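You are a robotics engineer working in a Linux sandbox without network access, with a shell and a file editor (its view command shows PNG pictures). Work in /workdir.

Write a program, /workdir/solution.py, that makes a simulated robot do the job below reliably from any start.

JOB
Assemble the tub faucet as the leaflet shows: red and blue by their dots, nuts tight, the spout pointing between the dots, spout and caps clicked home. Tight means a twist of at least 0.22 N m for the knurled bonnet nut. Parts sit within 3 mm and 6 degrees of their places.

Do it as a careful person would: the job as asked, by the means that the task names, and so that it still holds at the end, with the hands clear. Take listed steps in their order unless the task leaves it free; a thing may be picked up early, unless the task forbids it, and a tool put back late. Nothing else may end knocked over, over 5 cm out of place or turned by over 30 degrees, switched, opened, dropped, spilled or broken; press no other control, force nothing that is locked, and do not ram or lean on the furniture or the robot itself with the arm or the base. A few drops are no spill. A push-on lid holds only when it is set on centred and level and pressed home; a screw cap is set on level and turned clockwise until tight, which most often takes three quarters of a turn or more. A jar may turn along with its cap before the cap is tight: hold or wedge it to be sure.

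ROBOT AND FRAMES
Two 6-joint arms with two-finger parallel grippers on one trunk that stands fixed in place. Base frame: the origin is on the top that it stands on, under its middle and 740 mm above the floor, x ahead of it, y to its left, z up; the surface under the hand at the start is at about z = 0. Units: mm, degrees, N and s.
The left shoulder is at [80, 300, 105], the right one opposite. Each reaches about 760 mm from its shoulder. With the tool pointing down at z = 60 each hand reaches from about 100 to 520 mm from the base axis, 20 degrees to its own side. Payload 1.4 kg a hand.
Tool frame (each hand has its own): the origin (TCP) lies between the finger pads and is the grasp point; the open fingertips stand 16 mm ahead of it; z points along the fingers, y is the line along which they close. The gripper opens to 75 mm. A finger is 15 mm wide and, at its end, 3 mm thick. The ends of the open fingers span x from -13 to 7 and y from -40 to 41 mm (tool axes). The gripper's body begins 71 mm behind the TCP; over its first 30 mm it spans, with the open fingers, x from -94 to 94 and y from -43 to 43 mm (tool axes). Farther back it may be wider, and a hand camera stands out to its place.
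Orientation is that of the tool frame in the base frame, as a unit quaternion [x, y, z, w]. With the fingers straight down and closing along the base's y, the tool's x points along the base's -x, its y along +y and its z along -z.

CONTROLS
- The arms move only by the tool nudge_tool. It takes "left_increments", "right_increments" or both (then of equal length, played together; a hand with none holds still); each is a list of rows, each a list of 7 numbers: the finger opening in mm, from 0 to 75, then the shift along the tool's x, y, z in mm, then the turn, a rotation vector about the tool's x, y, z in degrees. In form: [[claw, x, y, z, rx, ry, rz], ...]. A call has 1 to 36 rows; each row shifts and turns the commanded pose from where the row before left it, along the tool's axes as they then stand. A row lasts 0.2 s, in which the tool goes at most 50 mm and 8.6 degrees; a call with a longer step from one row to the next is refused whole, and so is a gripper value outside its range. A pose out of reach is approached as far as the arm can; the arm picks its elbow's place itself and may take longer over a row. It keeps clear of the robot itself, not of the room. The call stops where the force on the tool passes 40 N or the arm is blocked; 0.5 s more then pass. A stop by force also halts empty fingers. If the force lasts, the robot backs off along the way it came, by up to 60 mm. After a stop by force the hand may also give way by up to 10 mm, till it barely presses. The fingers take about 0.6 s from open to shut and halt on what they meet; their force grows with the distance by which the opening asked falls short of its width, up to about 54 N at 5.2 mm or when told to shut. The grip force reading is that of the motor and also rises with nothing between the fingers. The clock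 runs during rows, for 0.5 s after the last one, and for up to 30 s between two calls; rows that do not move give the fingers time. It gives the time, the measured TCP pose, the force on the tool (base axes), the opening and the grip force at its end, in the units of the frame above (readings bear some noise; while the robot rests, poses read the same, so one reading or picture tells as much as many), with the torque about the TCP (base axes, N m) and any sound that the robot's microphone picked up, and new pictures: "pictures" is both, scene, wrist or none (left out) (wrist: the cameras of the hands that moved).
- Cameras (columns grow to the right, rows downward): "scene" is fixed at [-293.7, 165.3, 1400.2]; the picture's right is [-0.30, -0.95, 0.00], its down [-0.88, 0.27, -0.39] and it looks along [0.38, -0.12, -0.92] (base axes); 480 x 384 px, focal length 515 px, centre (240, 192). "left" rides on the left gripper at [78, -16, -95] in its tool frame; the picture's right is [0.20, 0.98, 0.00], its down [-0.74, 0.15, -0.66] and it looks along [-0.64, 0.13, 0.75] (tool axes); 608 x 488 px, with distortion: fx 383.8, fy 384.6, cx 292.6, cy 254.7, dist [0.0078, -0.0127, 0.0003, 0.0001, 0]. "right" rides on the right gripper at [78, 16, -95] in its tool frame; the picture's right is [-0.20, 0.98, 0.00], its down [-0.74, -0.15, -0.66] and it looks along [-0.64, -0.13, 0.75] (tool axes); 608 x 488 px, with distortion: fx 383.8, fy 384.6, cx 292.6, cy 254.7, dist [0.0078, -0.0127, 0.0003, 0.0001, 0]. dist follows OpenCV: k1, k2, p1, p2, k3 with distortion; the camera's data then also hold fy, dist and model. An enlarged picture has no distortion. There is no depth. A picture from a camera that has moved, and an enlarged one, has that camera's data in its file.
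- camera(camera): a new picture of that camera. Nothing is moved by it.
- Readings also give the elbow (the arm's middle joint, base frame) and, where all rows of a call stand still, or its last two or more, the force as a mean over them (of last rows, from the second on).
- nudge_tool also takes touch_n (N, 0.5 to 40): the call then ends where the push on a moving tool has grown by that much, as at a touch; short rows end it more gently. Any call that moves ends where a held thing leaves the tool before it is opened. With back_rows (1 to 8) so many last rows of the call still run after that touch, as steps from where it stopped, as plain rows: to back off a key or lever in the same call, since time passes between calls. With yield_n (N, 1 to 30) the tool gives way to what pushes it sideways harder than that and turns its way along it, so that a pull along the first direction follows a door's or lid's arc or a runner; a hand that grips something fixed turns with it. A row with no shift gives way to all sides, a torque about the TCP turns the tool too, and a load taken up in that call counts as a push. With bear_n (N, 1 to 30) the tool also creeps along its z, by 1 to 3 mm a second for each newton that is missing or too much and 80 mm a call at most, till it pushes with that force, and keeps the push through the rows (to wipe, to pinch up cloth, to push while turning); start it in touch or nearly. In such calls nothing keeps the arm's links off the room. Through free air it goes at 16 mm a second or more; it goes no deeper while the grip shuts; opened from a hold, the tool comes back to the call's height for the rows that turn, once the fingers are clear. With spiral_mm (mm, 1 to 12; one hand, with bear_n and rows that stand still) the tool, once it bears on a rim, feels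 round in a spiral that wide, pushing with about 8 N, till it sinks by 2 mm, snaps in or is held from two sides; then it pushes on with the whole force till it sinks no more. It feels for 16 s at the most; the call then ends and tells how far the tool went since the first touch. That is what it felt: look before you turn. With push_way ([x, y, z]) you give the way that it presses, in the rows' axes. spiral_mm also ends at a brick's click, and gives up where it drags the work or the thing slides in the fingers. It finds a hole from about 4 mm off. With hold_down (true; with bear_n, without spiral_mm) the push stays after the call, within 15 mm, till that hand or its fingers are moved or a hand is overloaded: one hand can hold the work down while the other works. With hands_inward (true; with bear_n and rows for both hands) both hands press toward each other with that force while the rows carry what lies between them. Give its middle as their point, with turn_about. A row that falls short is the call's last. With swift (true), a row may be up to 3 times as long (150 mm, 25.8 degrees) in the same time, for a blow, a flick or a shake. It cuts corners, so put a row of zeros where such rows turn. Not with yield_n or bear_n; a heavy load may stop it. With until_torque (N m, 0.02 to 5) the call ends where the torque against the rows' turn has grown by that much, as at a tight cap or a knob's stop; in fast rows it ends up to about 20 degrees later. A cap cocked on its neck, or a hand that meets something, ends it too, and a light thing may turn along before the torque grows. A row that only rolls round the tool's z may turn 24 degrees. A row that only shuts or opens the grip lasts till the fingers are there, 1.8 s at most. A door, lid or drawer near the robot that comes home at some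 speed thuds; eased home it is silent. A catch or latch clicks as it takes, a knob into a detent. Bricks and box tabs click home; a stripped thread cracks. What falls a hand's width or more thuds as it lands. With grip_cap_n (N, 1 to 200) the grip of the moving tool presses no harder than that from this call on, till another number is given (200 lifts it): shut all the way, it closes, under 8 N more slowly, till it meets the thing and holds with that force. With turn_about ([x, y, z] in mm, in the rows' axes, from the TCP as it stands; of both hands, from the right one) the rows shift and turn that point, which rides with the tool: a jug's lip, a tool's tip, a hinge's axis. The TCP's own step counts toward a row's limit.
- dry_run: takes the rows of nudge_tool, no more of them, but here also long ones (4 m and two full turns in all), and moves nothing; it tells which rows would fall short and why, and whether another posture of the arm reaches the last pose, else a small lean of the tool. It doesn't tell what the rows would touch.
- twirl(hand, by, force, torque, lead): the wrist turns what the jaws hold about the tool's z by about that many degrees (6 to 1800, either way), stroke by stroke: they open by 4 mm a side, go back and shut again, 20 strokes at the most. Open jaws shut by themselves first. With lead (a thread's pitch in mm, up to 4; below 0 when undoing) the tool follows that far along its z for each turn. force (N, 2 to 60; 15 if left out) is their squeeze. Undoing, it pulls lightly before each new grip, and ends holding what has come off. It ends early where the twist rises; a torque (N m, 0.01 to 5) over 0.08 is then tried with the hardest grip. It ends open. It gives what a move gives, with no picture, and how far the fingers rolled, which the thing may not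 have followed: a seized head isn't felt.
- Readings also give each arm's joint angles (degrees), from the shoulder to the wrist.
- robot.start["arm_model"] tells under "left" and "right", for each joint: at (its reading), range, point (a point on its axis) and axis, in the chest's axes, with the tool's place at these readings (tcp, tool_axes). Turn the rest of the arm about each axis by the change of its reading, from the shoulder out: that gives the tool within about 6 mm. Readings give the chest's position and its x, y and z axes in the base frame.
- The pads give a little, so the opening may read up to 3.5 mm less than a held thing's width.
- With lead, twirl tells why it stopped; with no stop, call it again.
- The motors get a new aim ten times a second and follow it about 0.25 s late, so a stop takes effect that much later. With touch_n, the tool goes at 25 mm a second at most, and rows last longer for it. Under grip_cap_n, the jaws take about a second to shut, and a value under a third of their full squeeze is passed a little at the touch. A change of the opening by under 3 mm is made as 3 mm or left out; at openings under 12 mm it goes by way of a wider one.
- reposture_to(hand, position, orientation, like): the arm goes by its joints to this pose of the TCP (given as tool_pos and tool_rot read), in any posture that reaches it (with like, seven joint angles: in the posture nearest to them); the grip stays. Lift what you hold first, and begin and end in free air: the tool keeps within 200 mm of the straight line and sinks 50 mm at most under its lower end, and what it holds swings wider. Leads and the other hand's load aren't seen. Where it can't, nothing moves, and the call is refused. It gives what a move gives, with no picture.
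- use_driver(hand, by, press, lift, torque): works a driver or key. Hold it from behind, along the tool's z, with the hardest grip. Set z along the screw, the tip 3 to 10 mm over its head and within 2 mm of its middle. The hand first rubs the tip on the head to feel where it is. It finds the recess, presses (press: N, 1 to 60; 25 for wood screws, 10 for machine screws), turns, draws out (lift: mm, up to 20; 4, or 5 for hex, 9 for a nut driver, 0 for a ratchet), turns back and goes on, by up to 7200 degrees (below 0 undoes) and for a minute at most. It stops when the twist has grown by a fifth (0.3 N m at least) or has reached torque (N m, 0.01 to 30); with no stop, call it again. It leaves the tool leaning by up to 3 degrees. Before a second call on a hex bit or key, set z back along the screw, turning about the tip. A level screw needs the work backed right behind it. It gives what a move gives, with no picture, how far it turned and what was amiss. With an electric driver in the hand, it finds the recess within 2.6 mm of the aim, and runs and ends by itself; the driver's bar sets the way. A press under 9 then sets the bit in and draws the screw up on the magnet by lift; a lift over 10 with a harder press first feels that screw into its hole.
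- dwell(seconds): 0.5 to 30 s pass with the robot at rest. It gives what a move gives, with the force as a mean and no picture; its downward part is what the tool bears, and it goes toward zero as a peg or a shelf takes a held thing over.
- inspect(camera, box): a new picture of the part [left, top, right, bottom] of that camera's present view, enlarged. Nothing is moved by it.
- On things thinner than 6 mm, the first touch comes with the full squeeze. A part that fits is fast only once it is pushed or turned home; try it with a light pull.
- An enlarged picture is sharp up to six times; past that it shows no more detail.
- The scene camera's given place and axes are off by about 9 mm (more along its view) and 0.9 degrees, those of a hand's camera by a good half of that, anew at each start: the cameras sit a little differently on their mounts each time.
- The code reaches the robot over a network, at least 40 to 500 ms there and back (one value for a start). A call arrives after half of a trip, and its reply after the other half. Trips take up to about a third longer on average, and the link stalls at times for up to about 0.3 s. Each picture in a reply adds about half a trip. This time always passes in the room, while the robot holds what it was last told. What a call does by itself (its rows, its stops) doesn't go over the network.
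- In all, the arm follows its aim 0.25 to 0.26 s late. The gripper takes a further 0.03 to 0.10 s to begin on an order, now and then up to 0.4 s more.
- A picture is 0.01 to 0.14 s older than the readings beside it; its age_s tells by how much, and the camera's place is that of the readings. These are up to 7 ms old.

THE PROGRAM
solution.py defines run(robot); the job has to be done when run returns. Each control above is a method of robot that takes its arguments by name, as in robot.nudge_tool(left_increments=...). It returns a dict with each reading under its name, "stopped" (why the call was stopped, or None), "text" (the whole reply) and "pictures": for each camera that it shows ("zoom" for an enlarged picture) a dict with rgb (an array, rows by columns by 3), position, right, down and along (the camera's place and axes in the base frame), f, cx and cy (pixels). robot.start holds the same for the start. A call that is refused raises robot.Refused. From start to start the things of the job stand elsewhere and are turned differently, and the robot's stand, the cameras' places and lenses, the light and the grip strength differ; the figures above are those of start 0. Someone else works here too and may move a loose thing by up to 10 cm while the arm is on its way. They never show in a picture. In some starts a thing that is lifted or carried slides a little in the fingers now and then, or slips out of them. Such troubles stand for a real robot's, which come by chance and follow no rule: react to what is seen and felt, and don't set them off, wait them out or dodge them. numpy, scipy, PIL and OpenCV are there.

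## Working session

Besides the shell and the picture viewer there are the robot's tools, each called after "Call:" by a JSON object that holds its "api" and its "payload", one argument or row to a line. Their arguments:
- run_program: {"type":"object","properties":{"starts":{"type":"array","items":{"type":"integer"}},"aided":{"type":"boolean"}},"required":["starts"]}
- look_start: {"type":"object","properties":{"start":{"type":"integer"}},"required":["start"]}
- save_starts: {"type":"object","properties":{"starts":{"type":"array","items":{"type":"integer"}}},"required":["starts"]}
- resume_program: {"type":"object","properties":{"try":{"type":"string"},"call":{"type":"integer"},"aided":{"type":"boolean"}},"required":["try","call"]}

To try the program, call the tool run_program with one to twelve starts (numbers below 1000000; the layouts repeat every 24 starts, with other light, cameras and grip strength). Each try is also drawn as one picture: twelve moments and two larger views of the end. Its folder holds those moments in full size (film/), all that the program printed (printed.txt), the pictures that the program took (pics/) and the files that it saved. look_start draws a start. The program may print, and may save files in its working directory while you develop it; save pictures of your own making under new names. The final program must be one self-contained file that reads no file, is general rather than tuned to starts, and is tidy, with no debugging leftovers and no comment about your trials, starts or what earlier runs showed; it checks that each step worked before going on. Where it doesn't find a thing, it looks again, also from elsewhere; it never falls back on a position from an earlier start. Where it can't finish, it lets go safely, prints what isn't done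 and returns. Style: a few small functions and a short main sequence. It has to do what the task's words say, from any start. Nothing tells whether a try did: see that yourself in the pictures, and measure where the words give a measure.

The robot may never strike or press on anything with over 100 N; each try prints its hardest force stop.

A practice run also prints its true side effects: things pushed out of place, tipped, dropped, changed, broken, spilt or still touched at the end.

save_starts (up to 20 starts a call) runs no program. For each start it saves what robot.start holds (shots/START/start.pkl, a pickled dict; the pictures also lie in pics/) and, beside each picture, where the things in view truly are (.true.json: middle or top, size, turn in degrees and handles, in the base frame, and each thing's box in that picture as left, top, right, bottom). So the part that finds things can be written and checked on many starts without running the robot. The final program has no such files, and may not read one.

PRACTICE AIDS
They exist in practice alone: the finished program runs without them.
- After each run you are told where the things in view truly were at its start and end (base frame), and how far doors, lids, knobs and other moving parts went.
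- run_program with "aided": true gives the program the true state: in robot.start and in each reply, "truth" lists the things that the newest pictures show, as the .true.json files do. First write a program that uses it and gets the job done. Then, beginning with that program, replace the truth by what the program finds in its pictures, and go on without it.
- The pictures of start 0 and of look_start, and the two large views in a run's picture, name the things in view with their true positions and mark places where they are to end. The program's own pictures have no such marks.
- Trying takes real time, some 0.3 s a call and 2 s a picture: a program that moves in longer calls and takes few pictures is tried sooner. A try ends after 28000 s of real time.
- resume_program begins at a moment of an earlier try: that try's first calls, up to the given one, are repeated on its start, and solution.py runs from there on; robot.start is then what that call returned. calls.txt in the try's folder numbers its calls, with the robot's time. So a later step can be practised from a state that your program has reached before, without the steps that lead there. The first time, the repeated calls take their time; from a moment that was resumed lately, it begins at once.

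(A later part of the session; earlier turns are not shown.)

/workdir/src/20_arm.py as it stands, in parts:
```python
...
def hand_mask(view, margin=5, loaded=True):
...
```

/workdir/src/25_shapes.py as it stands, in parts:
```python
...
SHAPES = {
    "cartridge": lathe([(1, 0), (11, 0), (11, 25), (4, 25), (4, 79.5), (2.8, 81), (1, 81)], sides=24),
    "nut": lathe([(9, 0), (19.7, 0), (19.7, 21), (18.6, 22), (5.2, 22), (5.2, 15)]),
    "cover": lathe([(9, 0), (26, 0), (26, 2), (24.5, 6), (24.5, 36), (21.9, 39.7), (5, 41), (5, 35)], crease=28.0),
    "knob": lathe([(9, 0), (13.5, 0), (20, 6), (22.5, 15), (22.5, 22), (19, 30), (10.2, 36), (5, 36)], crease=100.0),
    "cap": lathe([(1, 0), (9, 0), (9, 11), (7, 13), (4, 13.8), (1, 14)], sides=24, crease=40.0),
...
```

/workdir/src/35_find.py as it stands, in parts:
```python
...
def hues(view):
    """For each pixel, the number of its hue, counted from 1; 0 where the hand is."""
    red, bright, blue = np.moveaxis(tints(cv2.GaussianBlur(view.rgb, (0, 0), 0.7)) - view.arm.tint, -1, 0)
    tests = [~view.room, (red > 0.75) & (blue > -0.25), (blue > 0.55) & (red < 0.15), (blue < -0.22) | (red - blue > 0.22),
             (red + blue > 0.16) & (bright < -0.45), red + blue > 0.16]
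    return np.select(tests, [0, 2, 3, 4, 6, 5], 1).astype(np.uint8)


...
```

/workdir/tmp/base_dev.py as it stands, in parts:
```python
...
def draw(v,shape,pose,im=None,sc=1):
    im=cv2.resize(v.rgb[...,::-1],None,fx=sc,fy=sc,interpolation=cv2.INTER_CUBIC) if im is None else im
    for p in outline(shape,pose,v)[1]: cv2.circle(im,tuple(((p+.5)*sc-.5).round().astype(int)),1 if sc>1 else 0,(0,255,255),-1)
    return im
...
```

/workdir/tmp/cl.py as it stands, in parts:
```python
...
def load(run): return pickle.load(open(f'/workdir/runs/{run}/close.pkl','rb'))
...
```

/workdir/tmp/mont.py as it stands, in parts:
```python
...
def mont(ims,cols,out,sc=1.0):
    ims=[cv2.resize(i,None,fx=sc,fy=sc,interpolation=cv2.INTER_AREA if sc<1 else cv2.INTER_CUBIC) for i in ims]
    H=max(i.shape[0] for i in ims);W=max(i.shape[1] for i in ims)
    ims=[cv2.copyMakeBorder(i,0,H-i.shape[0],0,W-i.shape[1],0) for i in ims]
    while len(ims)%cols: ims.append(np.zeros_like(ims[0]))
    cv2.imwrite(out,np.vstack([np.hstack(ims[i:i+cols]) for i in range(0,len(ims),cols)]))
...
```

```bash
cd /workdir && cat dev.py exp_a.py exp_b.py build.py tmp/ed.py tmp/base_dev.py tmp/t.py tmp/pl.py tmp/lg.sh; ls tmp runs
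```

```text
import pickle,time,os,traceback,functools
np.set_printoptions(precision=1,suppress=True,linewidth=200)
def log(*a): print(*a,file=open('log.txt','a'))
class Spy:
    def __init__(s,r): s.r=r;s.start=r.start;s.Refused=r.Refused;s.n=0;s.truth={};s.now=[];s.t=0;s.see(r.start)
    def see(s,o):
        s.t=o.get('time',s.t)
        if o.get('truth'): s.now=o['truth']
        for t in o.get('truth') or []: s.truth[(t['name'],tuple(t['centre']))]=t
    def __getattr__(s,k):
        def f(**kw):
            try: o=getattr(s.r,k)(**kw)
            except s.Refused as e: log('   ! REFUSED',s.n,k,e);raise
            s.n+=1;s.see(o)
            odd=[l for l in o['text'].split('\n') if not l.startswith(('left_','right_','time','chest','taken','left joints','right joints'))]
            if odd: log('   !',s.n,k,odd)
            return o
        return f
KIND={'valve cartridge':'cartridge','valve cover':'cover','crystal knob':'knob','spout flange':'flange','knurled bonnet nut':'nut','index cap':'cap','diverter button':'button','arched spout':'spout','spout holder':'holder','faucet deck plate':'plate'}
def state(a,tag,want=None):
    r=a.reply;T=a.tcp();P=T@a.held.hold if a.held else T
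    log(f'  [{a.robot.n}] {tag}',P[:3,3],'' if want is None else f'miss {P[:3,3]-want[:3,3]}','F',r[a.hand+'_wrist_force'],r[a.hand+'_wrist_torque'][2],'w',a.width)
def near_truth(rb,kind,p):
    c=[t for t in rb.now if KIND.get(t['name'])==kind]
    if not c: return None
    t=min(c,key=lambda t:norm(np.array(t['centre'])-p));return t['centre'],t['foot_top_z'],t['tilt'],t['yaw']
def tilt_of(P): return round(float(np.degrees(np.arccos(np.clip(P[2,2],-1,1)))),1)
def plain(o): return {k:v for k,v in vars(o).items() if k not in('robot','other','held','reply','shape')}
def save(b,tag):
    rb=b.arms[0].robot
    pickle.dump((rb.n,b.calibration.guess,[plain(a) for a in b.arms],[plain(t) for t in b.things],b.fixed,[a.held and b.things.index(a.held) for a in b.arms]),open(f'{tag}.pkl','wb'));log('SAVED',tag,rb.n,'t',rb.t,'cpu',round(time.process_time()))
def restore(rb,f):
    start=rb.start;rb.start=pickle.load(open('/workdir/shots/0/start.pkl','rb'));b=Bench(rb);rb.start=start
    rb.n,b.calibration.guess,A,T,b.fixed,H=pickle.load(open(f,'rb'))
    for o,d in zip(b.arms+b.things,A+T): vars(o).update(d)
    for a,h in zip(b.arms,H): a.held=None if h is None else b.things[h]
    return b
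def truth_things(b,views):
    rb=b.arms[0].robot
    for t in rb.truth.values():
        k=KIND.get(t['name']);T=shift(np.array(t['centre'])*[1,1,0])@spin(2,t['yaw'])
        if k:
            c=[th for th in b.things if th.kind==k and th.pose is None]
            if not c: continue
            th=max(c,key=lambda th:hue_match(th,T,nearest_views(views,T[:3,3]))) if k in('cap','cartridge') else c[0];th.pose=T@shift(SEAT) if k=='spout' else T
        elif t['name']=='leaflet': b.fixed.append(block(T@shift((0,-96,0))@spin(0,-20)@shift((0,30,0)),(420,60,280)))
def after(name):
    def deco(g):
        f=globals().get(name)
        if f is None: return
        def w(*a,**k):
            r=f(*a,**k);g(r,*a,**k);return r
        globals()[name]=w
    return deco
@after('see_hold')
def _(r,a,v):
    P=v.tcp@a.held.hold;c=apply(P,(0,0,getattr(a.held,'height',0)/2));t=near_truth(a.robot,a.held.kind,c)
    log(f'  [{a.robot.n}] inhand {r:.2f}',c,'tilt',tilt_of(P),'tcp in part',inv(a.held.hold)[2,3].round(1),'' if t is None else f'err {c-t[0]} true tilt {t[2]}')
@after('plan')
def _(r,arms,th,*a): log(' plan',th.name,r[0].hand,'lean',np.degrees(np.arctan2(r[1][2,0],-r[1][2,2])).round(),'relay',None if r[2] is None else r[2][:2,3],'cost',round(r[3],1))
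@after('sight')
def _(r,b,a,seat,rise): log('  sight',r[0][:3,3],'moved',(r[0]-seat)[:2,3],'ahead',r[1][:2])
@after('enter')
def _(r,a,seat,entry): state(a,f'enter {r}',shift(entry*UP)@seat)
@after('bear')
def _(r,a,pose,pt,force=0,moment=0): state(a,f'bear {force} {moment}',pose@a.held.hold if a.held else pose)
@after('let_go')
def _(r,a,pose):
    if a.robot.truth: look(a);log('  truth after',[(KIND[t['name']],t['centre'],t['foot_top_z'],t['tilt']) for t in a.robot.now if t['name'] in KIND and norm(np.array(t['centre'])[:2]-pose[:2,3])<(30 if 'spout' not in t['name'] else 80)],pose[:3,3])
@after('stroke_for')
def _(r,*a): log(' stroke',r[0].hand,'lean',np.degrees(np.arctan2(r[1][2,0],-r[1][2,2])).round(),'span',r[2])
def keep(tag,v,a,**k):
    d={x:y for x,y in vars(v).items() if x not in('arm','rgb','room','hues')};d['png']=cv2.imencode('.png',v.rgb)[1];d.update(k);d['tint']=a.tint;d['truth']=a.robot.now
    os.makedirs('views',exist_ok=True);pickle.dump(d,open(f'views/{a.robot.n:04d}_{tag}.pkl','wb'))
@after('see_hold')
def _(r,a,v): keep('hold_'+a.held.kind,v,a,part=v.tcp@a.held.hold,kind=a.held.kind)
@after('settle')
def _(r,th,pose,views,*x):
    if len(views)==1: keep('rest_'+th.kind,views[0],views[0].arm,part=r[1],kind=th.kind);log(f'  [{views[0].arm.robot.n}] settle {r[0]:.2f} moved',(r[1]-pose)[:3,3])
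def EXPERIMENT(a,mid):
    rb=a.robot;state(a,'tight?');look(a);log('   ',near_truth(rb,'nut',a.tcp()[:3,3]),near_truth(rb,'plate',a.tcp()[:3,3]))
    for M in (0.5,0.7)+((1.0,1.3,1.6,2.0,2.5) if LAYOUT==7 and a.tcp()[1,3]<200 else ()):
        T=a.tcp();bear(a,T,mid,0,M+0.16);look(a);d=step_between(T,a.tcp())[5];log('     turned',d.round(1),'lead',a.aim-a.q,near_truth(rb,'nut',a.tcp()[:3,3]),near_truth(rb,'plate',a.tcp()[:3,3]))
        if abs(d)>2.5 and M<0.6: return False
    return True
_follow=follow
def follow(a,p,**k):
    _follow(a,p,**k)
    if k: log('    twist',a.reply[a.hand+'_wrist_torque'][2],'lead6',(a.aim-a.q)[5].round(1),'F',a.reply[a.hand+'_wrist_force'],a.width)
def probe(robot):
    rb=Spy(robot);b=Bench(rb);move_both(b.arms,[a.q+[0,-15,0,-4,0,0] for a in b.arms])
    for a in b.arms: a.resync(a.aim)
    move_both(b.arms,[PARKED*MIRROR[a.hand] for a in b.arms]);dice=np.random.default_rng(1);out=[]
    while len(out)<1500:
        a=b.arms[len(out)%2];r=dice.uniform(60,260);t=dice.uniform(-2.6,2.6);p=BASE[a.hand]+[r*np.cos(t),r*np.sin(t),dice.uniform(15,160)]
        if dice.random()<0.3: p=np.array([dice.uniform(-20,200),dice.uniform(-200,200),dice.uniform(15,160)])
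        q=backward(a.hand,shift(p)@spin(2,dice.uniform(0,360))@spin(1,180-dice.uniform(-35,35)))
        if slack(q)<1: continue
        mid=np.array([q[0],-10,80,75,0,q[5]]);path=np.vstack([np.linspace(a.aim,mid,5)[1:],np.linspace(mid,q,31)[1:]]);a.opening=float(dice.choice([20,45,75]))
        try: txt=robot.dry_run(**{a.hand+'_increments':a.rows(path)})['text']
        except robot.Refused as e: txt='REFUSED '+str(e)
        out.append((a.hand,path,a.opening,txt))
    pickle.dump(out,open('probe.pkl','wb'))
def steps(b,skip=0):
    rb=b.arms[0].robot
    for th in b.things[skip:13]:
        log(th.name)
        for k in range(2):
            try: put_on(b,th);break
            except Trouble as e:
                log('TROUBLE',e)
                if any(a.held for a in b.arms) or k or th.pose is None: raise
                c=[t for t in rb.now if KIND.get(t['name'])==th.kind and t['foot_top_z'][0]<3];t=min(c,key=lambda t:norm(t['centre']-th.pose[:3,3]));th.pose[:2,3]=t['centre'][:2]
        save(b,th.name.replace(' ','_'))
        if th.kind=='nut': tighten(b,th);save(b,'tight_'+th.colour)
    for a in b.arms: park(b,a)
def run(robot):
    global LAYOUT
    LAYOUT=min(range(24),key=lambda k:norm(np.array(pickle.load(open(f'/workdir/shots/{k}/start.pkl','rb'))['pictures']['scene']['rgb'],float)-robot.start['pictures']['scene']['rgb']))
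    if LAYOUT==0: return probe(robot)
    rb=Spy(robot);b=Bench(rb);arms=b.arms
    views=survey(arms);b.calibration.begin(views)
    for a in arms: a.tint=table_tint([v for v in views if v.arm is a]);a.opening=60.
    for v in views: v.hues=hues(v)
    truth_things(b,views);plate=b.plate
    move_both(arms,[PARKED*MIRROR[a.hand] for a in arms])
    for a in arms: study_plate(b,a)
    b.calibration.solve((0.4,0.2,0.12,0.08))
    p,ag=fit(plate.shape,plate.pose,b.calibration.views[22:],(3,3,1,0,0,1));log('plate',step_between(plate.pose,p),rating(ag));plate.pose=p
    save(b,'found')
    try: steps(b)
    except Exception: log(traceback.format_exc())
def run(robot):
    rb=Spy(robot);b=restore(rb,'/workdir/runs/015_start14/tight_red.pkl');nut=b.thing('nut','red');nut.pose[2,3]-=4
    a,way,span=stroke_for(b,nut);a.resync();mid=apply(inv(way),(0,0,13));T0=nut.pose@spin(2,-30)@way
    go(b,a,shift(12*UP)@T0);glide(a,T0);trim(a,T0,mid);grip(a,0.);T=a.tcp()
    for M in (0.3,0.5,0.7,0.9,1.1,1.3,1.6,2.0,2.4,2.8):
        bear(a,a.tcp(),mid,0,M+0.16);look(a);log('     turned',step_between(T,a.tcp()).round(1),'lead',a.aim-a.q,near_truth(rb,'nut',a.tcp()[:3,3]),near_truth(rb,'plate',a.tcp()[:3,3]))
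    relax(a);grip(a,58.);glide(a,shift(15*UP)@a.tcp())
import sys,glob
# usage: build.py [extra files appended] ; dev header unless --final
final='--final' in sys.argv
files=sorted(glob.glob('/workdir/src/*.py'))+[a for a in sys.argv[1:] if not a.startswith('--')]
txt='\n\n'.join(open(f).read().rstrip('\n')+'\n' for f in files)
open('/workdir/solution.py','w').write(txt)
compile(txt,'solution.py','exec');print(len(txt.splitlines()),'lines')
def sub(f,a,b):
    f='/workdir/'+f;s=open(f).read();assert s.count(a)==1,(f,a[:60],s.count(a));open(f,'w').write(s.replace(a,b))
def func(f,name,new):
    """replace top-level def/class `name` by new text"""
    import re
    f='/workdir/'+f;s=open(f).read();m=re.search(r'^(def|class) '+name+r'\b.*?(?=^\S|\Z)',s,re.S|re.M)
    m=re.search(r'^(?:def|class) '+name+r'\b[^\n]*\n(?:(?:[ \t][^\n]*)?\n)*',s,re.M);assert m,(f,name)
    open(f,'w').write((s[:m.start()]+(new.strip('\n')+'\n\n\n' if new.strip() else '')+s[m.end():]).rstrip('\n')+'\n')
import os,glob,sys
os.environ['OMP_NUM_THREADS']='1';os.environ['OPENBLAS_NUM_THREADS']='1'
import pickle,time,json
for _f in sorted(glob.glob('/workdir/src/*.py')): exec(compile(open(_f).read(),_f,'exec'))
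np.set_printoptions(precision=2,suppress=True,linewidth=170)
sys.path.insert(0,'/workdir/tmp')
from mont import mont
class Fake:
    def __init__(s,start): s.start=start
def load_survey(run):
    start,out=pickle.load(open(f'/workdir/runs/{run}/survey.pkl','rb'))
    rb=Fake(start);arms=[Arm(rb,h) for h in BASE];views=[];truth={}
    for t in start.get('truth',[]): truth[(t['name'],tuple(t['centre']))]=t
    for aims,r in out:
        for t in r.get('truth',[]): truth[(t['name'],tuple(t['centre']))]=t
        for a in arms:
            a.aim=aims[a.hand];a.note(r);views.append(a.view(r['pictures'][a.hand]))
    return arms,views,list(truth.values())
def load_dense(run,arms):
    _,V=pickle.load(open(f'/workdir/runs/{run}/views.pkl','rb'));views=[]
    for h,aim,r in V:
        a=[x for x in arms if x.hand==h][0];a.aim=aim;a.note(r);views.append(a.view(r['pictures'][h]))
    return views
RUNS=(0,1,3,5,6,8,11,13,17,20,22,23)
KIND={'valve cartridge':'cartridge','valve cover':'cover','crystal knob':'knob','spout flange':'flange','knurled bonnet nut':'nut','index cap':'cap','diverter button':'button','arched spout':'spout','spout holder':'holder','faucet deck plate':'plate'}
def true_pose(t):
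    T=shift(np.array(t['centre'])*[1,1,0])@spin(2,t['yaw'])
    return T@shift(SEAT) if t['name']=='arched spout' else T
def calibrated(s,fresh=False):
    arms,views,truth=load_survey(f'008_start{s}');c=Calibration(arms);f=f'/workdir/tmp/cal{s}.pkl'
    if fresh or not os.path.exists(f):
        spots=c.begin(views);pickle.dump((c.guess,c.matches,c.marks,spots),open(f,'wb'))
    else:
        c.views=views;c.guess,c.matches,c.marks,spots=pickle.load(open(f,'rb'));c.cameras(c.guess)
        for v in views: v.place()
    return c,spots,truth
def draw(v,shape,pose,im=None,sc=1):
    im=cv2.resize(v.rgb[...,::-1],None,fx=sc,fy=sc,interpolation=cv2.INTER_CUBIC) if im is None else im
    for p in outline(shape,pose,v)[1]: cv2.circle(im,tuple(((p+.5)*sc-.5).round().astype(int)),1 if sc>1 else 0,(0,255,255),-1)
    return im
def load_close(s,arms):
    import re
    L=[l for l in open(f'/workdir/runs/010_start{s}/log.txt') if not l.startswith(' ')]
    F=sorted(glob.glob(f'/workdir/runs/010_start{s}/pics/*_zoom.png'));views=[]
    for l,f in zip(L,F):
        h='left' if ' left ' in l else 'right';a=[x for x in arms if x.hand==h][0]
        aim,d,_=[np.array(x.split(),float) for x in re.findall(r'\[(.*?)\]',l)]
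        n=int(f.split('/')[-1][:3])-1;f=f'/workdir/runs/010_start{s}/pics/{n:03d}_{h}'
        p=json.load(open(f+'.json'));p['rgb']=cv2.imread(f+'.png')[...,::-1];a.aim=aim;a.width=75.;views.append(a.view(p));views[-1].name=l.split(h)[0].strip()
    return views
def rigid(A,B):
    a,b=A.mean(0),B.mean(0);H=(A-a).T@(B-b);T=spin(2,np.degrees(np.arctan2(H[0,1]-H[1,0],H[0,0]+H[1,1])));T[:2,3]=(b-apply(T,a))[:2];return T
def align(views,truth):
    P=[t for t in truth if KIND.get(t['name']) in('cap','nut','cover','flange','button','cartridge','knob') and not t['tilt']]
    T=np.eye(4)
    for r in(16,0,0):
        out=[]
        for t in P:
            S=SHAPES[KIND[t['name']]];p0=T@true_pose(t);vs=sorted([v for v in views if v.shows(v.project(p0[:3,3]))],key=lambda v:norm(v.eye-p0[:3,3]))[:7]
            if r and KIND[t['name']] not in('cap','nut','cartridge'): continue
            b=max(((rating(a),p) for x in np.arange(-r,r+1,16) for y in np.arange(-r,r+1,16) for p,a in[fit(S,shift([x,y,0])@p0,vs,[10,10,6,0,0,0],(12,9,6,4,2,1.5,1))]),key=lambda t:t[0])
            out.append((t,b[1],b[0],len(vs)))
        A=np.array([true_pose(o[0])[:3,3] for o in out]);B=np.array([o[1][:3,3] for o in out]);k=np.array([o[2]>.25 for o in out])
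        for lim in(12,6,4):
            T=rigid(A[k],B[k]);e=B-apply(T,A);k2=k&(norm(e[:,:2],axis=1)<lim);k=k2 if k2.sum()>2 else k
    return T,out,e
_view=Arm.view
def _v(self,picture):
    v=_view(self,picture);v.q=backward(self.hand,picture_pose(picture)@inv(self.given_mount));v.sign=self.aim-v.q;return v
Arm.view=_v
def all_truth(s):
    T={}
    for f in glob.glob(f'/workdir/shots/{s}/pics/*.true.json'):
        for t in json.load(open(f))['things']: T[(t['name'],tuple(t['centre']))]=t
    if s in RUNS:
        st,out=pickle.load(open(f'/workdir/runs/008_start{s}/survey.pkl','rb'))
        for _,r in out:
            for t in r.get('truth',[]): T[(t['name'],tuple(t['centre']))]=t
    return list(T.values())
def run_views(run,pkl='found'):
    rb=Fake(pickle.load(open('/workdir/shots/0/start.pkl','rb')));b=Bench(rb)
    n,b.calibration.guess,A,T,b.fixed,H=pickle.load(open(f'/workdir/runs/{run}/{pkl}.pkl','rb'))
    for o,d in zip(b.arms+b.things,A+T): vars(o).update(d)
    def get(f,width=60.):
        f=f if '/' in f else f'/workdir/runs/{run}/pics/{f}'
        p=json.load(open(f+'.json'));p['rgb']=cv2.imread(f+'.png')[...,::-1];a=b.arms['right' in f.split('/')[-1]]
        a.aim=backward(a.hand,picture_pose(p)@inv(a.given_mount));a.width=width;v=a.view(p);v.hues=hues(v);v.name=f.split('/')[-1];return v
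    return b,get,[f[:-4] for f in sorted(glob.glob(f'/workdir/runs/{run}/pics/*t.png'))]
def crop(v,c,r=80,sc=4,shape=None,pose=None):
    im=cv2.resize(v.rgb[...,::-1],None,fx=sc,fy=sc,interpolation=cv2.INTER_CUBIC)
    if shape is not None: im=draw(v,shape,pose,im,sc)
    x,y=(v.project(c)*sc).astype(int);im=cv2.copyMakeBorder(im,*[r*sc]*4,0);return im[y:y+2*r*sc,x:x+2*r*sc]
exec(open('/workdir/tmp/base_dev.py').read())
for s in map(int,sys.argv[1:]):
    c,spots,truth=calibrated(s);V=c.views;t0=time.time()
    for a in c.arms: a.tint=table_tint([v for v in V if v.arm is a])
    for v in V: v.hues=hues(v)
    S={h:hue_shares(V,h) for h in(9,18,39,46)};allowed=np.ones(TABLE.shape[:2],bool);line=f'{s}: '
    for k,size,h in(('plate',(360,110),46),('holder',(190,175),18)):
        F=find_board(Thing(k),size,S[h],V,allowed);r,p=max(F,key=lambda f:f[0]);t=[t for t in truth if KIND.get(t['name'])==k][0]
        line+=f"{k} {np.array([f[0] for f in F])} err {step_between(true_pose(t),p)[[0,1,2,5]].round(1)} ";allowed&=outside(p,size,4)
    print(line);line='    '
    for k,col in[('cartridge','red'),('cartridge','blue'),('cap','red'),('cap','blue'),('nut',None),('cover',None),('knob',None),('flange',None),('button',None)]:
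        F=sightings(Thing(k,col),S,V,allowed);good=[];bad=[0]
        for r,p in F:
            h=KINDS[k][1]/2;ok=any(KIND.get(t['name'])==k and norm(apply(p,(0,0,h))-t['centre'])<6 for t in truth)
            (good if ok else bad).append(round(float(r),2))
        line+=f'{k[:3]} {sorted(good)[::-1]}/{max(bad)} '
    print(line,round(time.time()-t0,1))
exec(open('/workdir/tmp/base_dev.py').read())
def world_from(truth):
    things=[];extra=[]
    for t in truth:
        k=KIND.get(t['name'])
        if k:
            th=Thing(k);th.pose=true_pose(t)
            if t['tilt']>45: th.pose=shift(t['centre'])@spin(2,t['yaw'])@spin(1,90)@shift((0,0,-40.5))
            things.append(th)
        elif t['name']=='leaflet':
            extra.append(block(true_pose(t)@shift((0,-96,0))@spin(0,-20)@shift((0,30,0)),(420,60,280)))
    return things,extra
SEATS={'cartridge':(46,35),'nut':(52,88),'cover':(46,93),'knob':(87,52),'cap':(124,19),'flange':(46,52),'spout':(57,41),'button':(167,22)}
if __name__=='__main__':
  for s in map(int,sys.argv[1:]):
    start=pickle.load(open(f'/workdir/shots/{s}/start.pkl','rb'));arms=[Arm(Fake(start),h) for h in BASE]
    things,extra=world_from(all_truth(s));plate=[t for t in things if t.kind=='plate'][0];line=f'{s}: ';t0=time.time()
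    for k,(z,rise) in SEATS.items():
        ts=[t for t in things if t.kind==k];line+=k[:3]+' '
        for t,at in zip(ts,VALVES.values()):
            goal=plate.pose@shift((*(at if k in('cartridge','nut','cover','knob','cap') else POST),z))
            if k=='button': goal=goal@shift((*PIN,0))
            B=FOOTINGS+extra+[b for o in things if o is not t for b in solids(o)]
            try:
                a,g,spot,c=plan(arms,t,goal,rise,B);lean=np.degrees(np.arccos(-g[2,2]))*np.sign(-g[2,0]+1e-9)
                line+=f"{a.hand[0]}{lean:.0f}{'*' if spot is not None else ''}({c:.0f}) "+(f'[{g[1,3]:.0f},{np.degrees(np.arctan2(g[1,1],g[0,1])):.0f}]' if k=='spout' else '')
            except Trouble: line+='FAIL '
            t.pose=goal
    print(line,round(time.time()-t0,1))
#!/bin/bash
# lg.sh run_dir from_pattern [grep -v pattern]
sed -n "/$2/,\$p" /workdir/runs/$1/log.txt | grep -v "^    [a-z~^ ]*[(=~^]\|^  File \"solution.py\", line [0-9]*, in \(w\|run\|steps\)\$\|SAVED\|${3:-zzzz}" | sed 's/  */ /g; s/\[ /[/g' | cut -c1-${W:-170}
runs:
002_start1
004_start0
005_start0
006_start0
007_start0
007_start22
007_start3
008_start0
008_start1
008_start11
008_start13
008_start17
008_start20
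008_start22
008_start23
008_start3
008_start5
008_start6
008_start8
009_start0
009_start22
010_start0
010_start22
011_start11
011_start3
011_start7
012_start0
012_start15
012_start17
013_start11
013_start3
013_start7
014_start12
014_start2
014_start7
014_start9
015_start0
015_start12
015_start14
015_start7
015_start9
016_start14

tmp:
007_start0.pkl
007_start22.pkl
007_start3.pkl
010_start0.png
010_start22.png
T0.pkl
T1.pkl
T11.pkl
T13.pkl
T17.pkl
T20.pkl
T22.pkl
T23.pkl
T3.pkl
T5.pkl
T6.pkl
T8.pkl
a.png
b.png
base_dev.py
cal0.pkl
cal1.pkl
cal11.pkl
cal13.pkl
cal17.pkl
cal20.pkl
cal22.pkl
cal23.pkl
cal3.pkl
cal5.pkl
cal6.pkl
cal8.pkl
cl.py
cl2.py
cl3.py
cl4.py
cl5.py
design.py
ed.py
em.py
em2.py
em3.pkl
em3.py
ev.py
ev2.py
fit.py
fit2.py
gather.py
id1.py
id2.py
id3.py
k.py
lg.sh
m0.png
m1.png
m2.png
m3.png
mont.py
montage.py
o1
o2
obs0.pkl
obs0x.pkl
obs1.pkl
obs11.pkl
obs13.pkl
obs17.pkl
obs20.pkl
obs22.pkl
obs22x.pkl
obs23.pkl
obs3.pkl
obs5.pkl
obs6.pkl
pl.py
plate0.pkl
plot.py
prof.py
sc.pkl
sc.py
sc2.py
sfm.py
shp.py
t.py
```

```bash
cd /workdir && cat tmp/mont.py; python3 tmp/mont.py 4 1.0 $(for s in 0 1 2 3 4 5 6 7 8 9 10 11; do ls shots/$s/pics/*scene.png; done) && cp tmp/a.png tmp/m0.png; python3 tmp/mont.py 4 1.0 $(for s in 12 13 14 15 16 17 18 19 20 21 22 23; do ls shots/$s/pics/*scene.png; done) && cp tmp/a.png tmp/m1.png; nproc; free -g
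```

```text
import cv2,numpy as np,sys,glob
def mont(ims,cols,out,sc=1.0):
    ims=[cv2.resize(i,None,fx=sc,fy=sc,interpolation=cv2.INTER_AREA if sc<1 else cv2.INTER_CUBIC) for i in ims]
    H=max(i.shape[0] for i in ims);W=max(i.shape[1] for i in ims)
    ims=[cv2.copyMakeBorder(i,0,H-i.shape[0],0,W-i.shape[1],0) for i in ims]
    while len(ims)%cols: ims.append(np.zeros_like(ims[0]))
    cv2.imwrite(out,np.vstack([np.hstack(ims[i:i+cols]) for i in range(0,len(ims),cols)]))
if __name__=='__main__':
    ims=[]
    for f in sys.argv[3:]:
        im=cv2.imread(f);cv2.putText(im,f.split('/')[-1][:-4],(4,18),0,0.6,(0,255,255),2);ims.append(im)
    mont(ims,int(sys.argv[1]),'/workdir/tmp/a.png',float(sys.argv[2]))
2
               total        used        free      shared  buff/cache   available
Mem:               3           0           3           0           0           3
Swap:              0           0           0
```

View /workdir/tmp/m0.png

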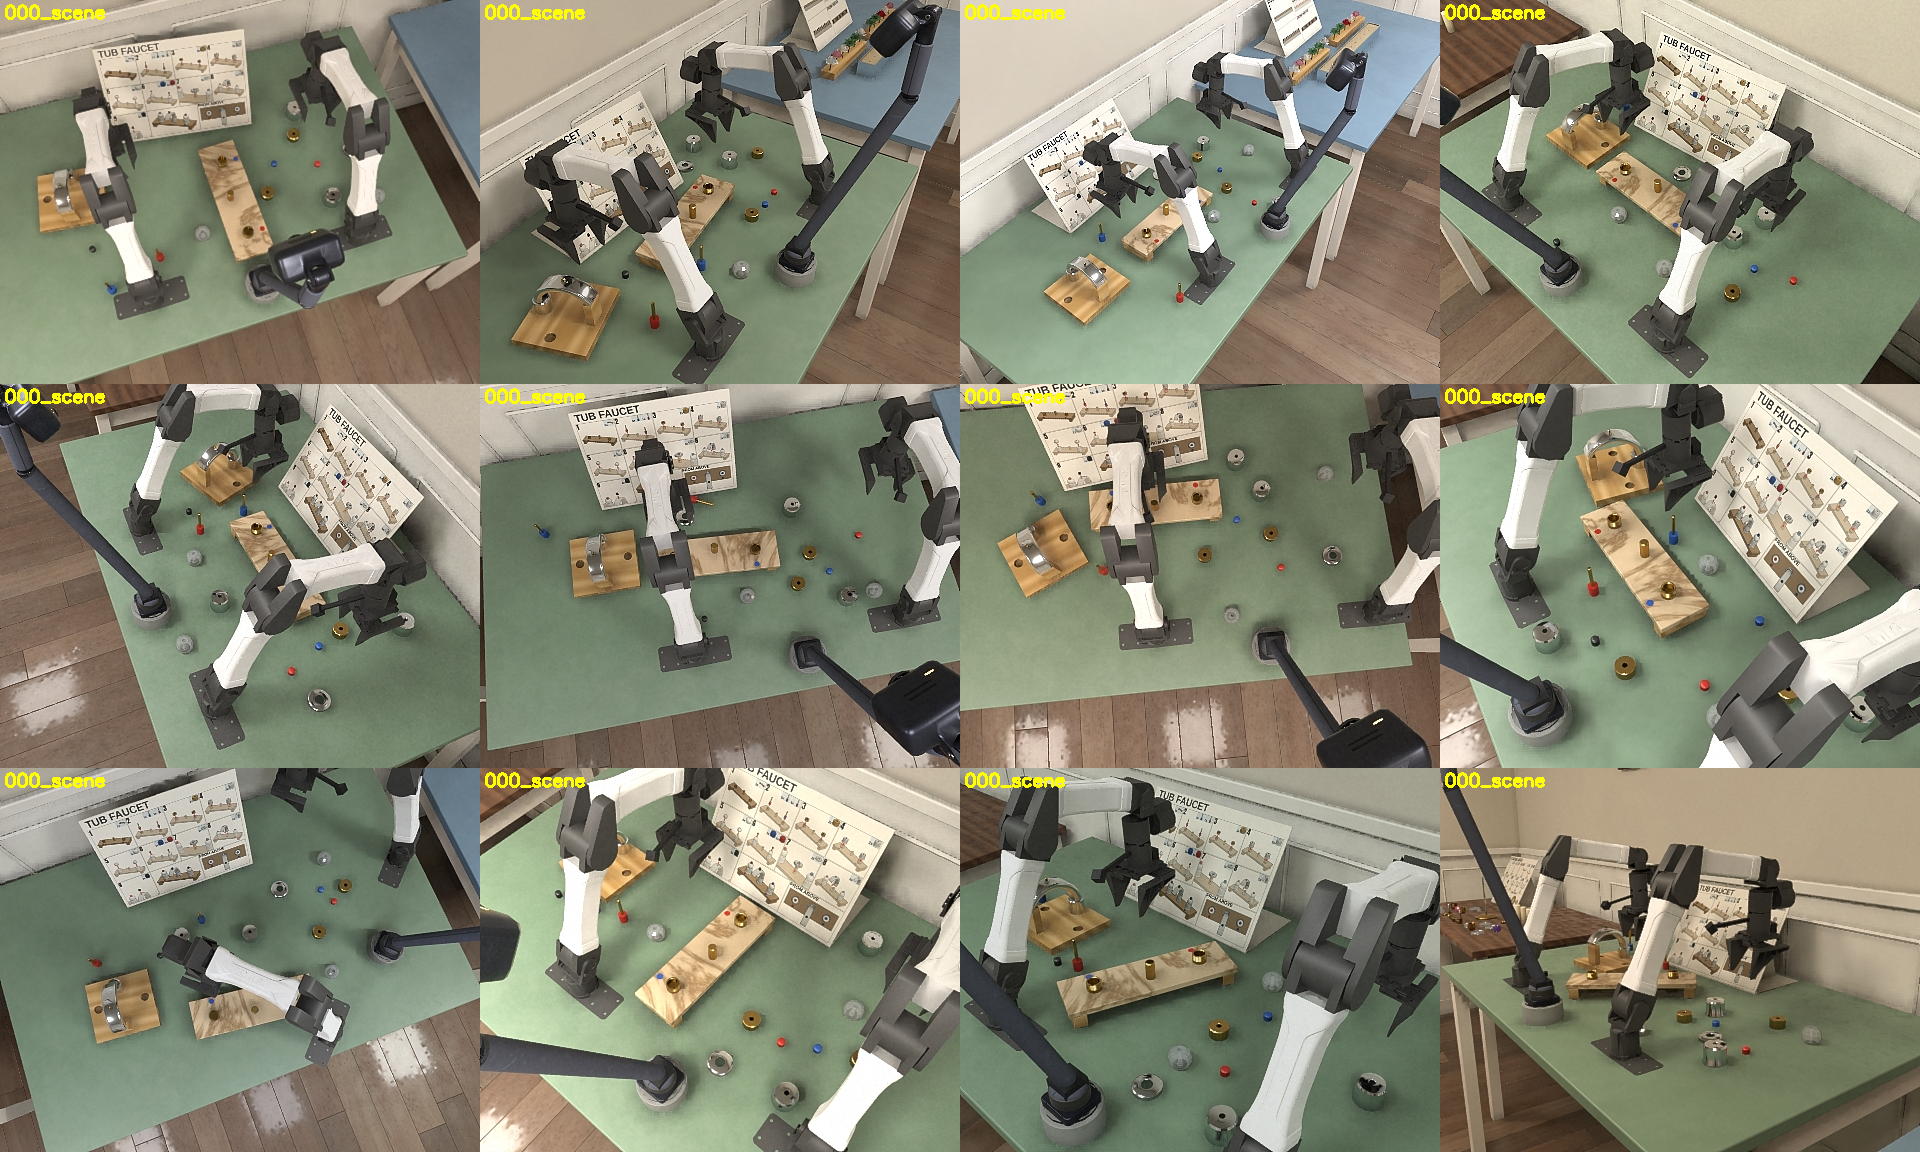

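View /workdir/tmp/m1.png

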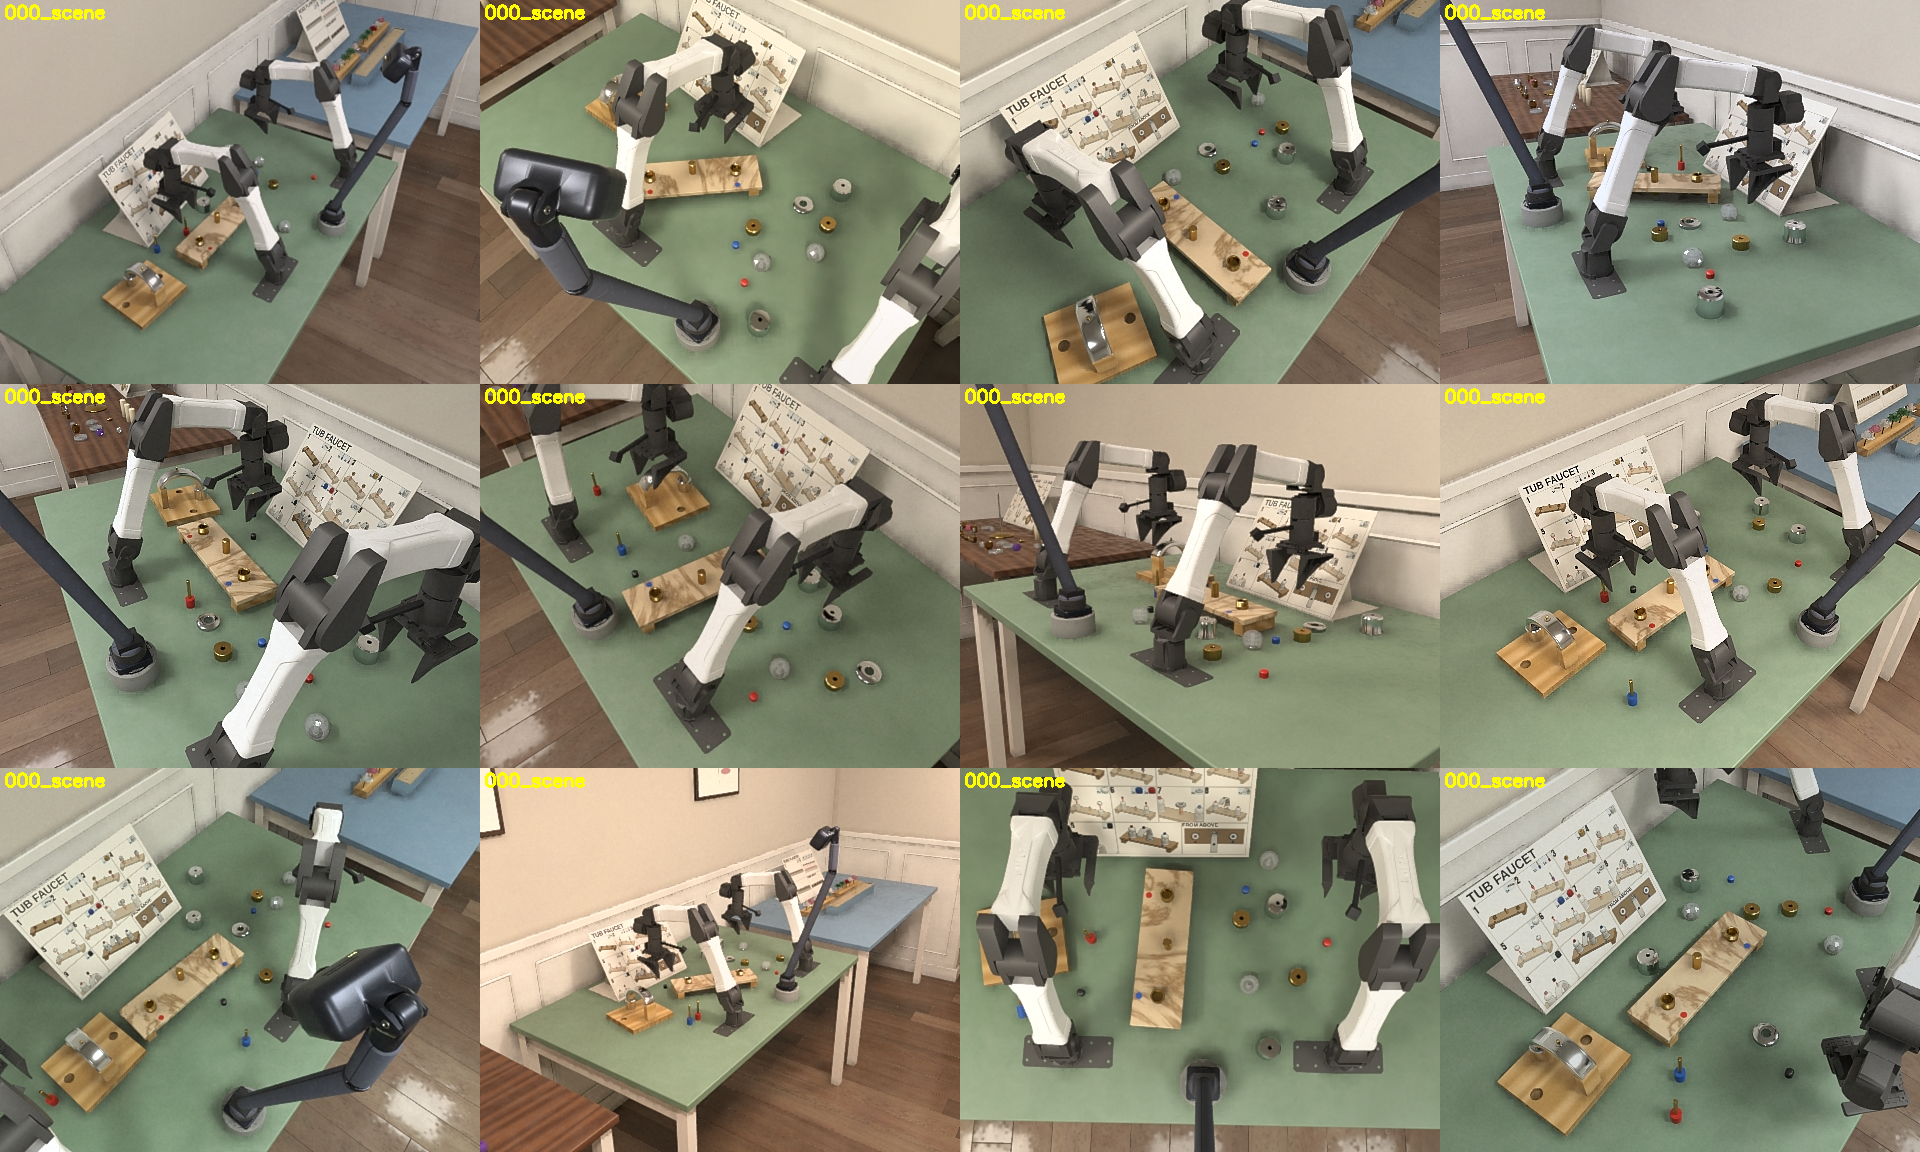

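```bash
cd /workdir && ls runs/015_start7/views | tail -8; grep -n "SAVED" runs/015_start7/log.txt | tail -3; W=200 tmp/lg.sh 015_start7 "^spout" | head -30; cat >> tmp/base_dev.py <<'E'
class V2(View):
    def __init__(s,f):
        d=pickle.load(open(f,'rb'));vars(s).update(d);s.rgb=cv2.imdecode(d['png'],1);s.room=hand_mask(s,3,False)
        s.arm=type('A',(),{'tint':d['tint']});s.hues=hues(s)
E
cat > tmp/sp.py <<'E'
exec(open('/workdir/tmp/base_dev.py').read())
ims=[]
for f in sorted(glob.glob('/workdir/runs/015_start7/views/*spout.pkl'))[:4]:
    v=V2(f);t=[t for t in v.truth if t['name']=='arched spout'];print(f,t)
    ims.append(draw(v,SHAPES['spout'],v.part,sc=1.5)[::-1,::-1])
mont(ims,2,'/workdir/tmp/a.png')
E
python3 tmp/sp.py
```

```text
0479_hold_flange.pkl
0481_hold_flange.pkl
0494_rest_spout.pkl
0504_hold_spout.pkl
0506_hold_spout.pkl
0528_rest_button.pkl
0537_hold_button.pkl
0540_hold_button.pkl
210:SAVED flange 492 t 1159.8 cpu 34
228:SAVED spout 525 t 1227.6 cpu 36
246:SAVED button 560 t 1315.4 cpu 44
spout
 plan spout left lean -24.0 relay None cost 2.1
 [494] settle 0.23 moved [-2.1 1.9 0.2]
 [504] inhand 0.15 [448.9 519.5 69.8] tilt 12.0 tcp in part 79.1 err [40.9 -6.5 -71.2] true tilt 2
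 [506] inhand 0.18 [327.9 216.1 91.7] tilt 2.0 tcp in part 85.1 err [53.9 3.1 -67.3] true tilt 9
 sight [316. 210.6 57.4] moved [0. 0.] ahead [-1. -0.2]
 [512] enter True [316.1 210.8 81.1] miss [0.2 0.3 -5.3] F [0.0, 0.2, -2.7] -0.04 w 36.0
 [513] bear 8 0 [305.1 214.1 69.4] miss [-10.8 3.5 -9.7] F [-0.3, -1.1, 6.0] -0.01 w 36.0
 [514] bear 8 0 [304.7 213.4 69. ] miss [-11.3 2.8 1.6] F [-3.3, 0.1, 12.7] -0.06 w 36.0
 [515] bear 14 0 [291.7 214.3 60.6] miss [-24.3 3.8 -6.5] F [-9.1, -1.0, 21.7] -0.01 w 36.3
 [516] bear 14 0 [226.7 225.6 15.6] miss [-89.3 15.1 -43. ] F [-2.3, -3.2, 0.6] -0.14 w 35.4
 [517] bear 14 0 [226.8 225.9 15.5] miss [-89.1 15.4 -41.9] F [-4.9, -1.2, -2.8] -0.1 w 35.4
 [518] bear 20 0 [226. 226.7 15.5] miss [-89.9 16.2 -41.9] F [-4.2, -1.8, -3.0] -0.13 w 35.4
 [519] bear 26 0 [223.1 236.1 12.1] miss [-92.9 25.5 -45.3] F [-1.6, -0.8, -1.2] -0.04 w 35.4
 [520] bear 26 0 [223.1 236. 12. ] miss [-92.9 25.4 -45.4] F [-1.3, 0.2, -0.3] -0.07 w 35.4
 [521] bear 32 0 [221. 237.3 11.7] miss [-95. 26.7 -45.7] F [2.6, -1.2, 7.4] 0.0 w 35.4
 truth after [('plate', [304.0, 211.0, 43.0], [0.0, 86.0], 0), ('flange', [315.0, 211.0, 52.0], [46.0, 57.0], 0)] [316. 210.6 57.4]
button
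 plan button left lean -24.0 relay None cost 2.2
 [528] settle 0.24 moved [0.4 -2. -0.3]
 [537] inhand 0.64 [143.8 89.5 55.9] tilt 0.8 tcp in part 20.3 err [-1.2 -1.5 -1.1] true tilt 0
 [540] inhand 0.78 [247. 207.7 205.7] tilt 0.3 tcp in part 20.2 err [1. -0.3 -0.3] true tilt 0
 sight [246.6 209.1 167.4] moved [0.3 0. ] ahead [-1. 0.3]
 [547] enter True [246.3 208.8 172. ] miss [-0.3 -0.3 -6. ] F [-0.8, -0.9, 1.7] 0.07 w 15.6
 [548] bear 8 0 [235.7 215. 155.7] miss [-10.9 5.9 -14.3] F [1.8, 0.2, 1.5] -0.03 w 15.6
 [549] bear 8 0 [235.3 214.8 155.8] miss [-11.2 5.7 -11.6] F [0.0, -0.2, 0.4] 0.05 w 15.6
 [550] bear 14 0 [235.3 214.4 156. ] miss [-11.3 5.3 -11.5] F [0.3, -0.6, 1.2] 0.02 w 15.6
 [551] bear 20 0 [225.3 219.9 150. ] miss [-21.2 10.8 -17.4] F [-0.3, 0.2, 0.3] 0.02 w 15.6
 [552] bear 20 0 [225.5 220.1 149.2] miss [-21.1 11. -18.3] F [-0.4, -0.1, 1.0] 0.02 w 15.6
 [553] bear 26 0 [213.4 225.5 141. ] miss [-33.2 16.4 -26.4] F [-0.1, 0.3, 1.7] 0.01 w 15.6
/workdir/runs/015_start7/views/0494_rest_spout.pkl [{'name': 'arched spout', 'centre': [409.0, 526.0, 80.0], 'size': [40.0, 155.0, 120.0], 'yaw': -99.0, 'tilt': 0, 'foot_top_z': [20.0, 141.0]}]
/workdir/runs/015_start7/views/0504_hold_spout.pkl [{'name': 'arched spout', 'centre': [408.0, 526.0, 141.0], 'size': [40.0, 155.0, 120.0], 'yaw': -98.0, 'tilt': 2, 'foot_top_z': [78.0, 203.0]}]
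/workdir/runs/015_start7/views/0506_hold_spout.pkl [{'name': 'arched spout', 'centre': [274.0, 213.0, 159.0], 'size': [40.0, 155.0, 120.0], 'yaw': -88.0, 'tilt': 9, 'foot_top_z': [87.0, 231.0]}]
```

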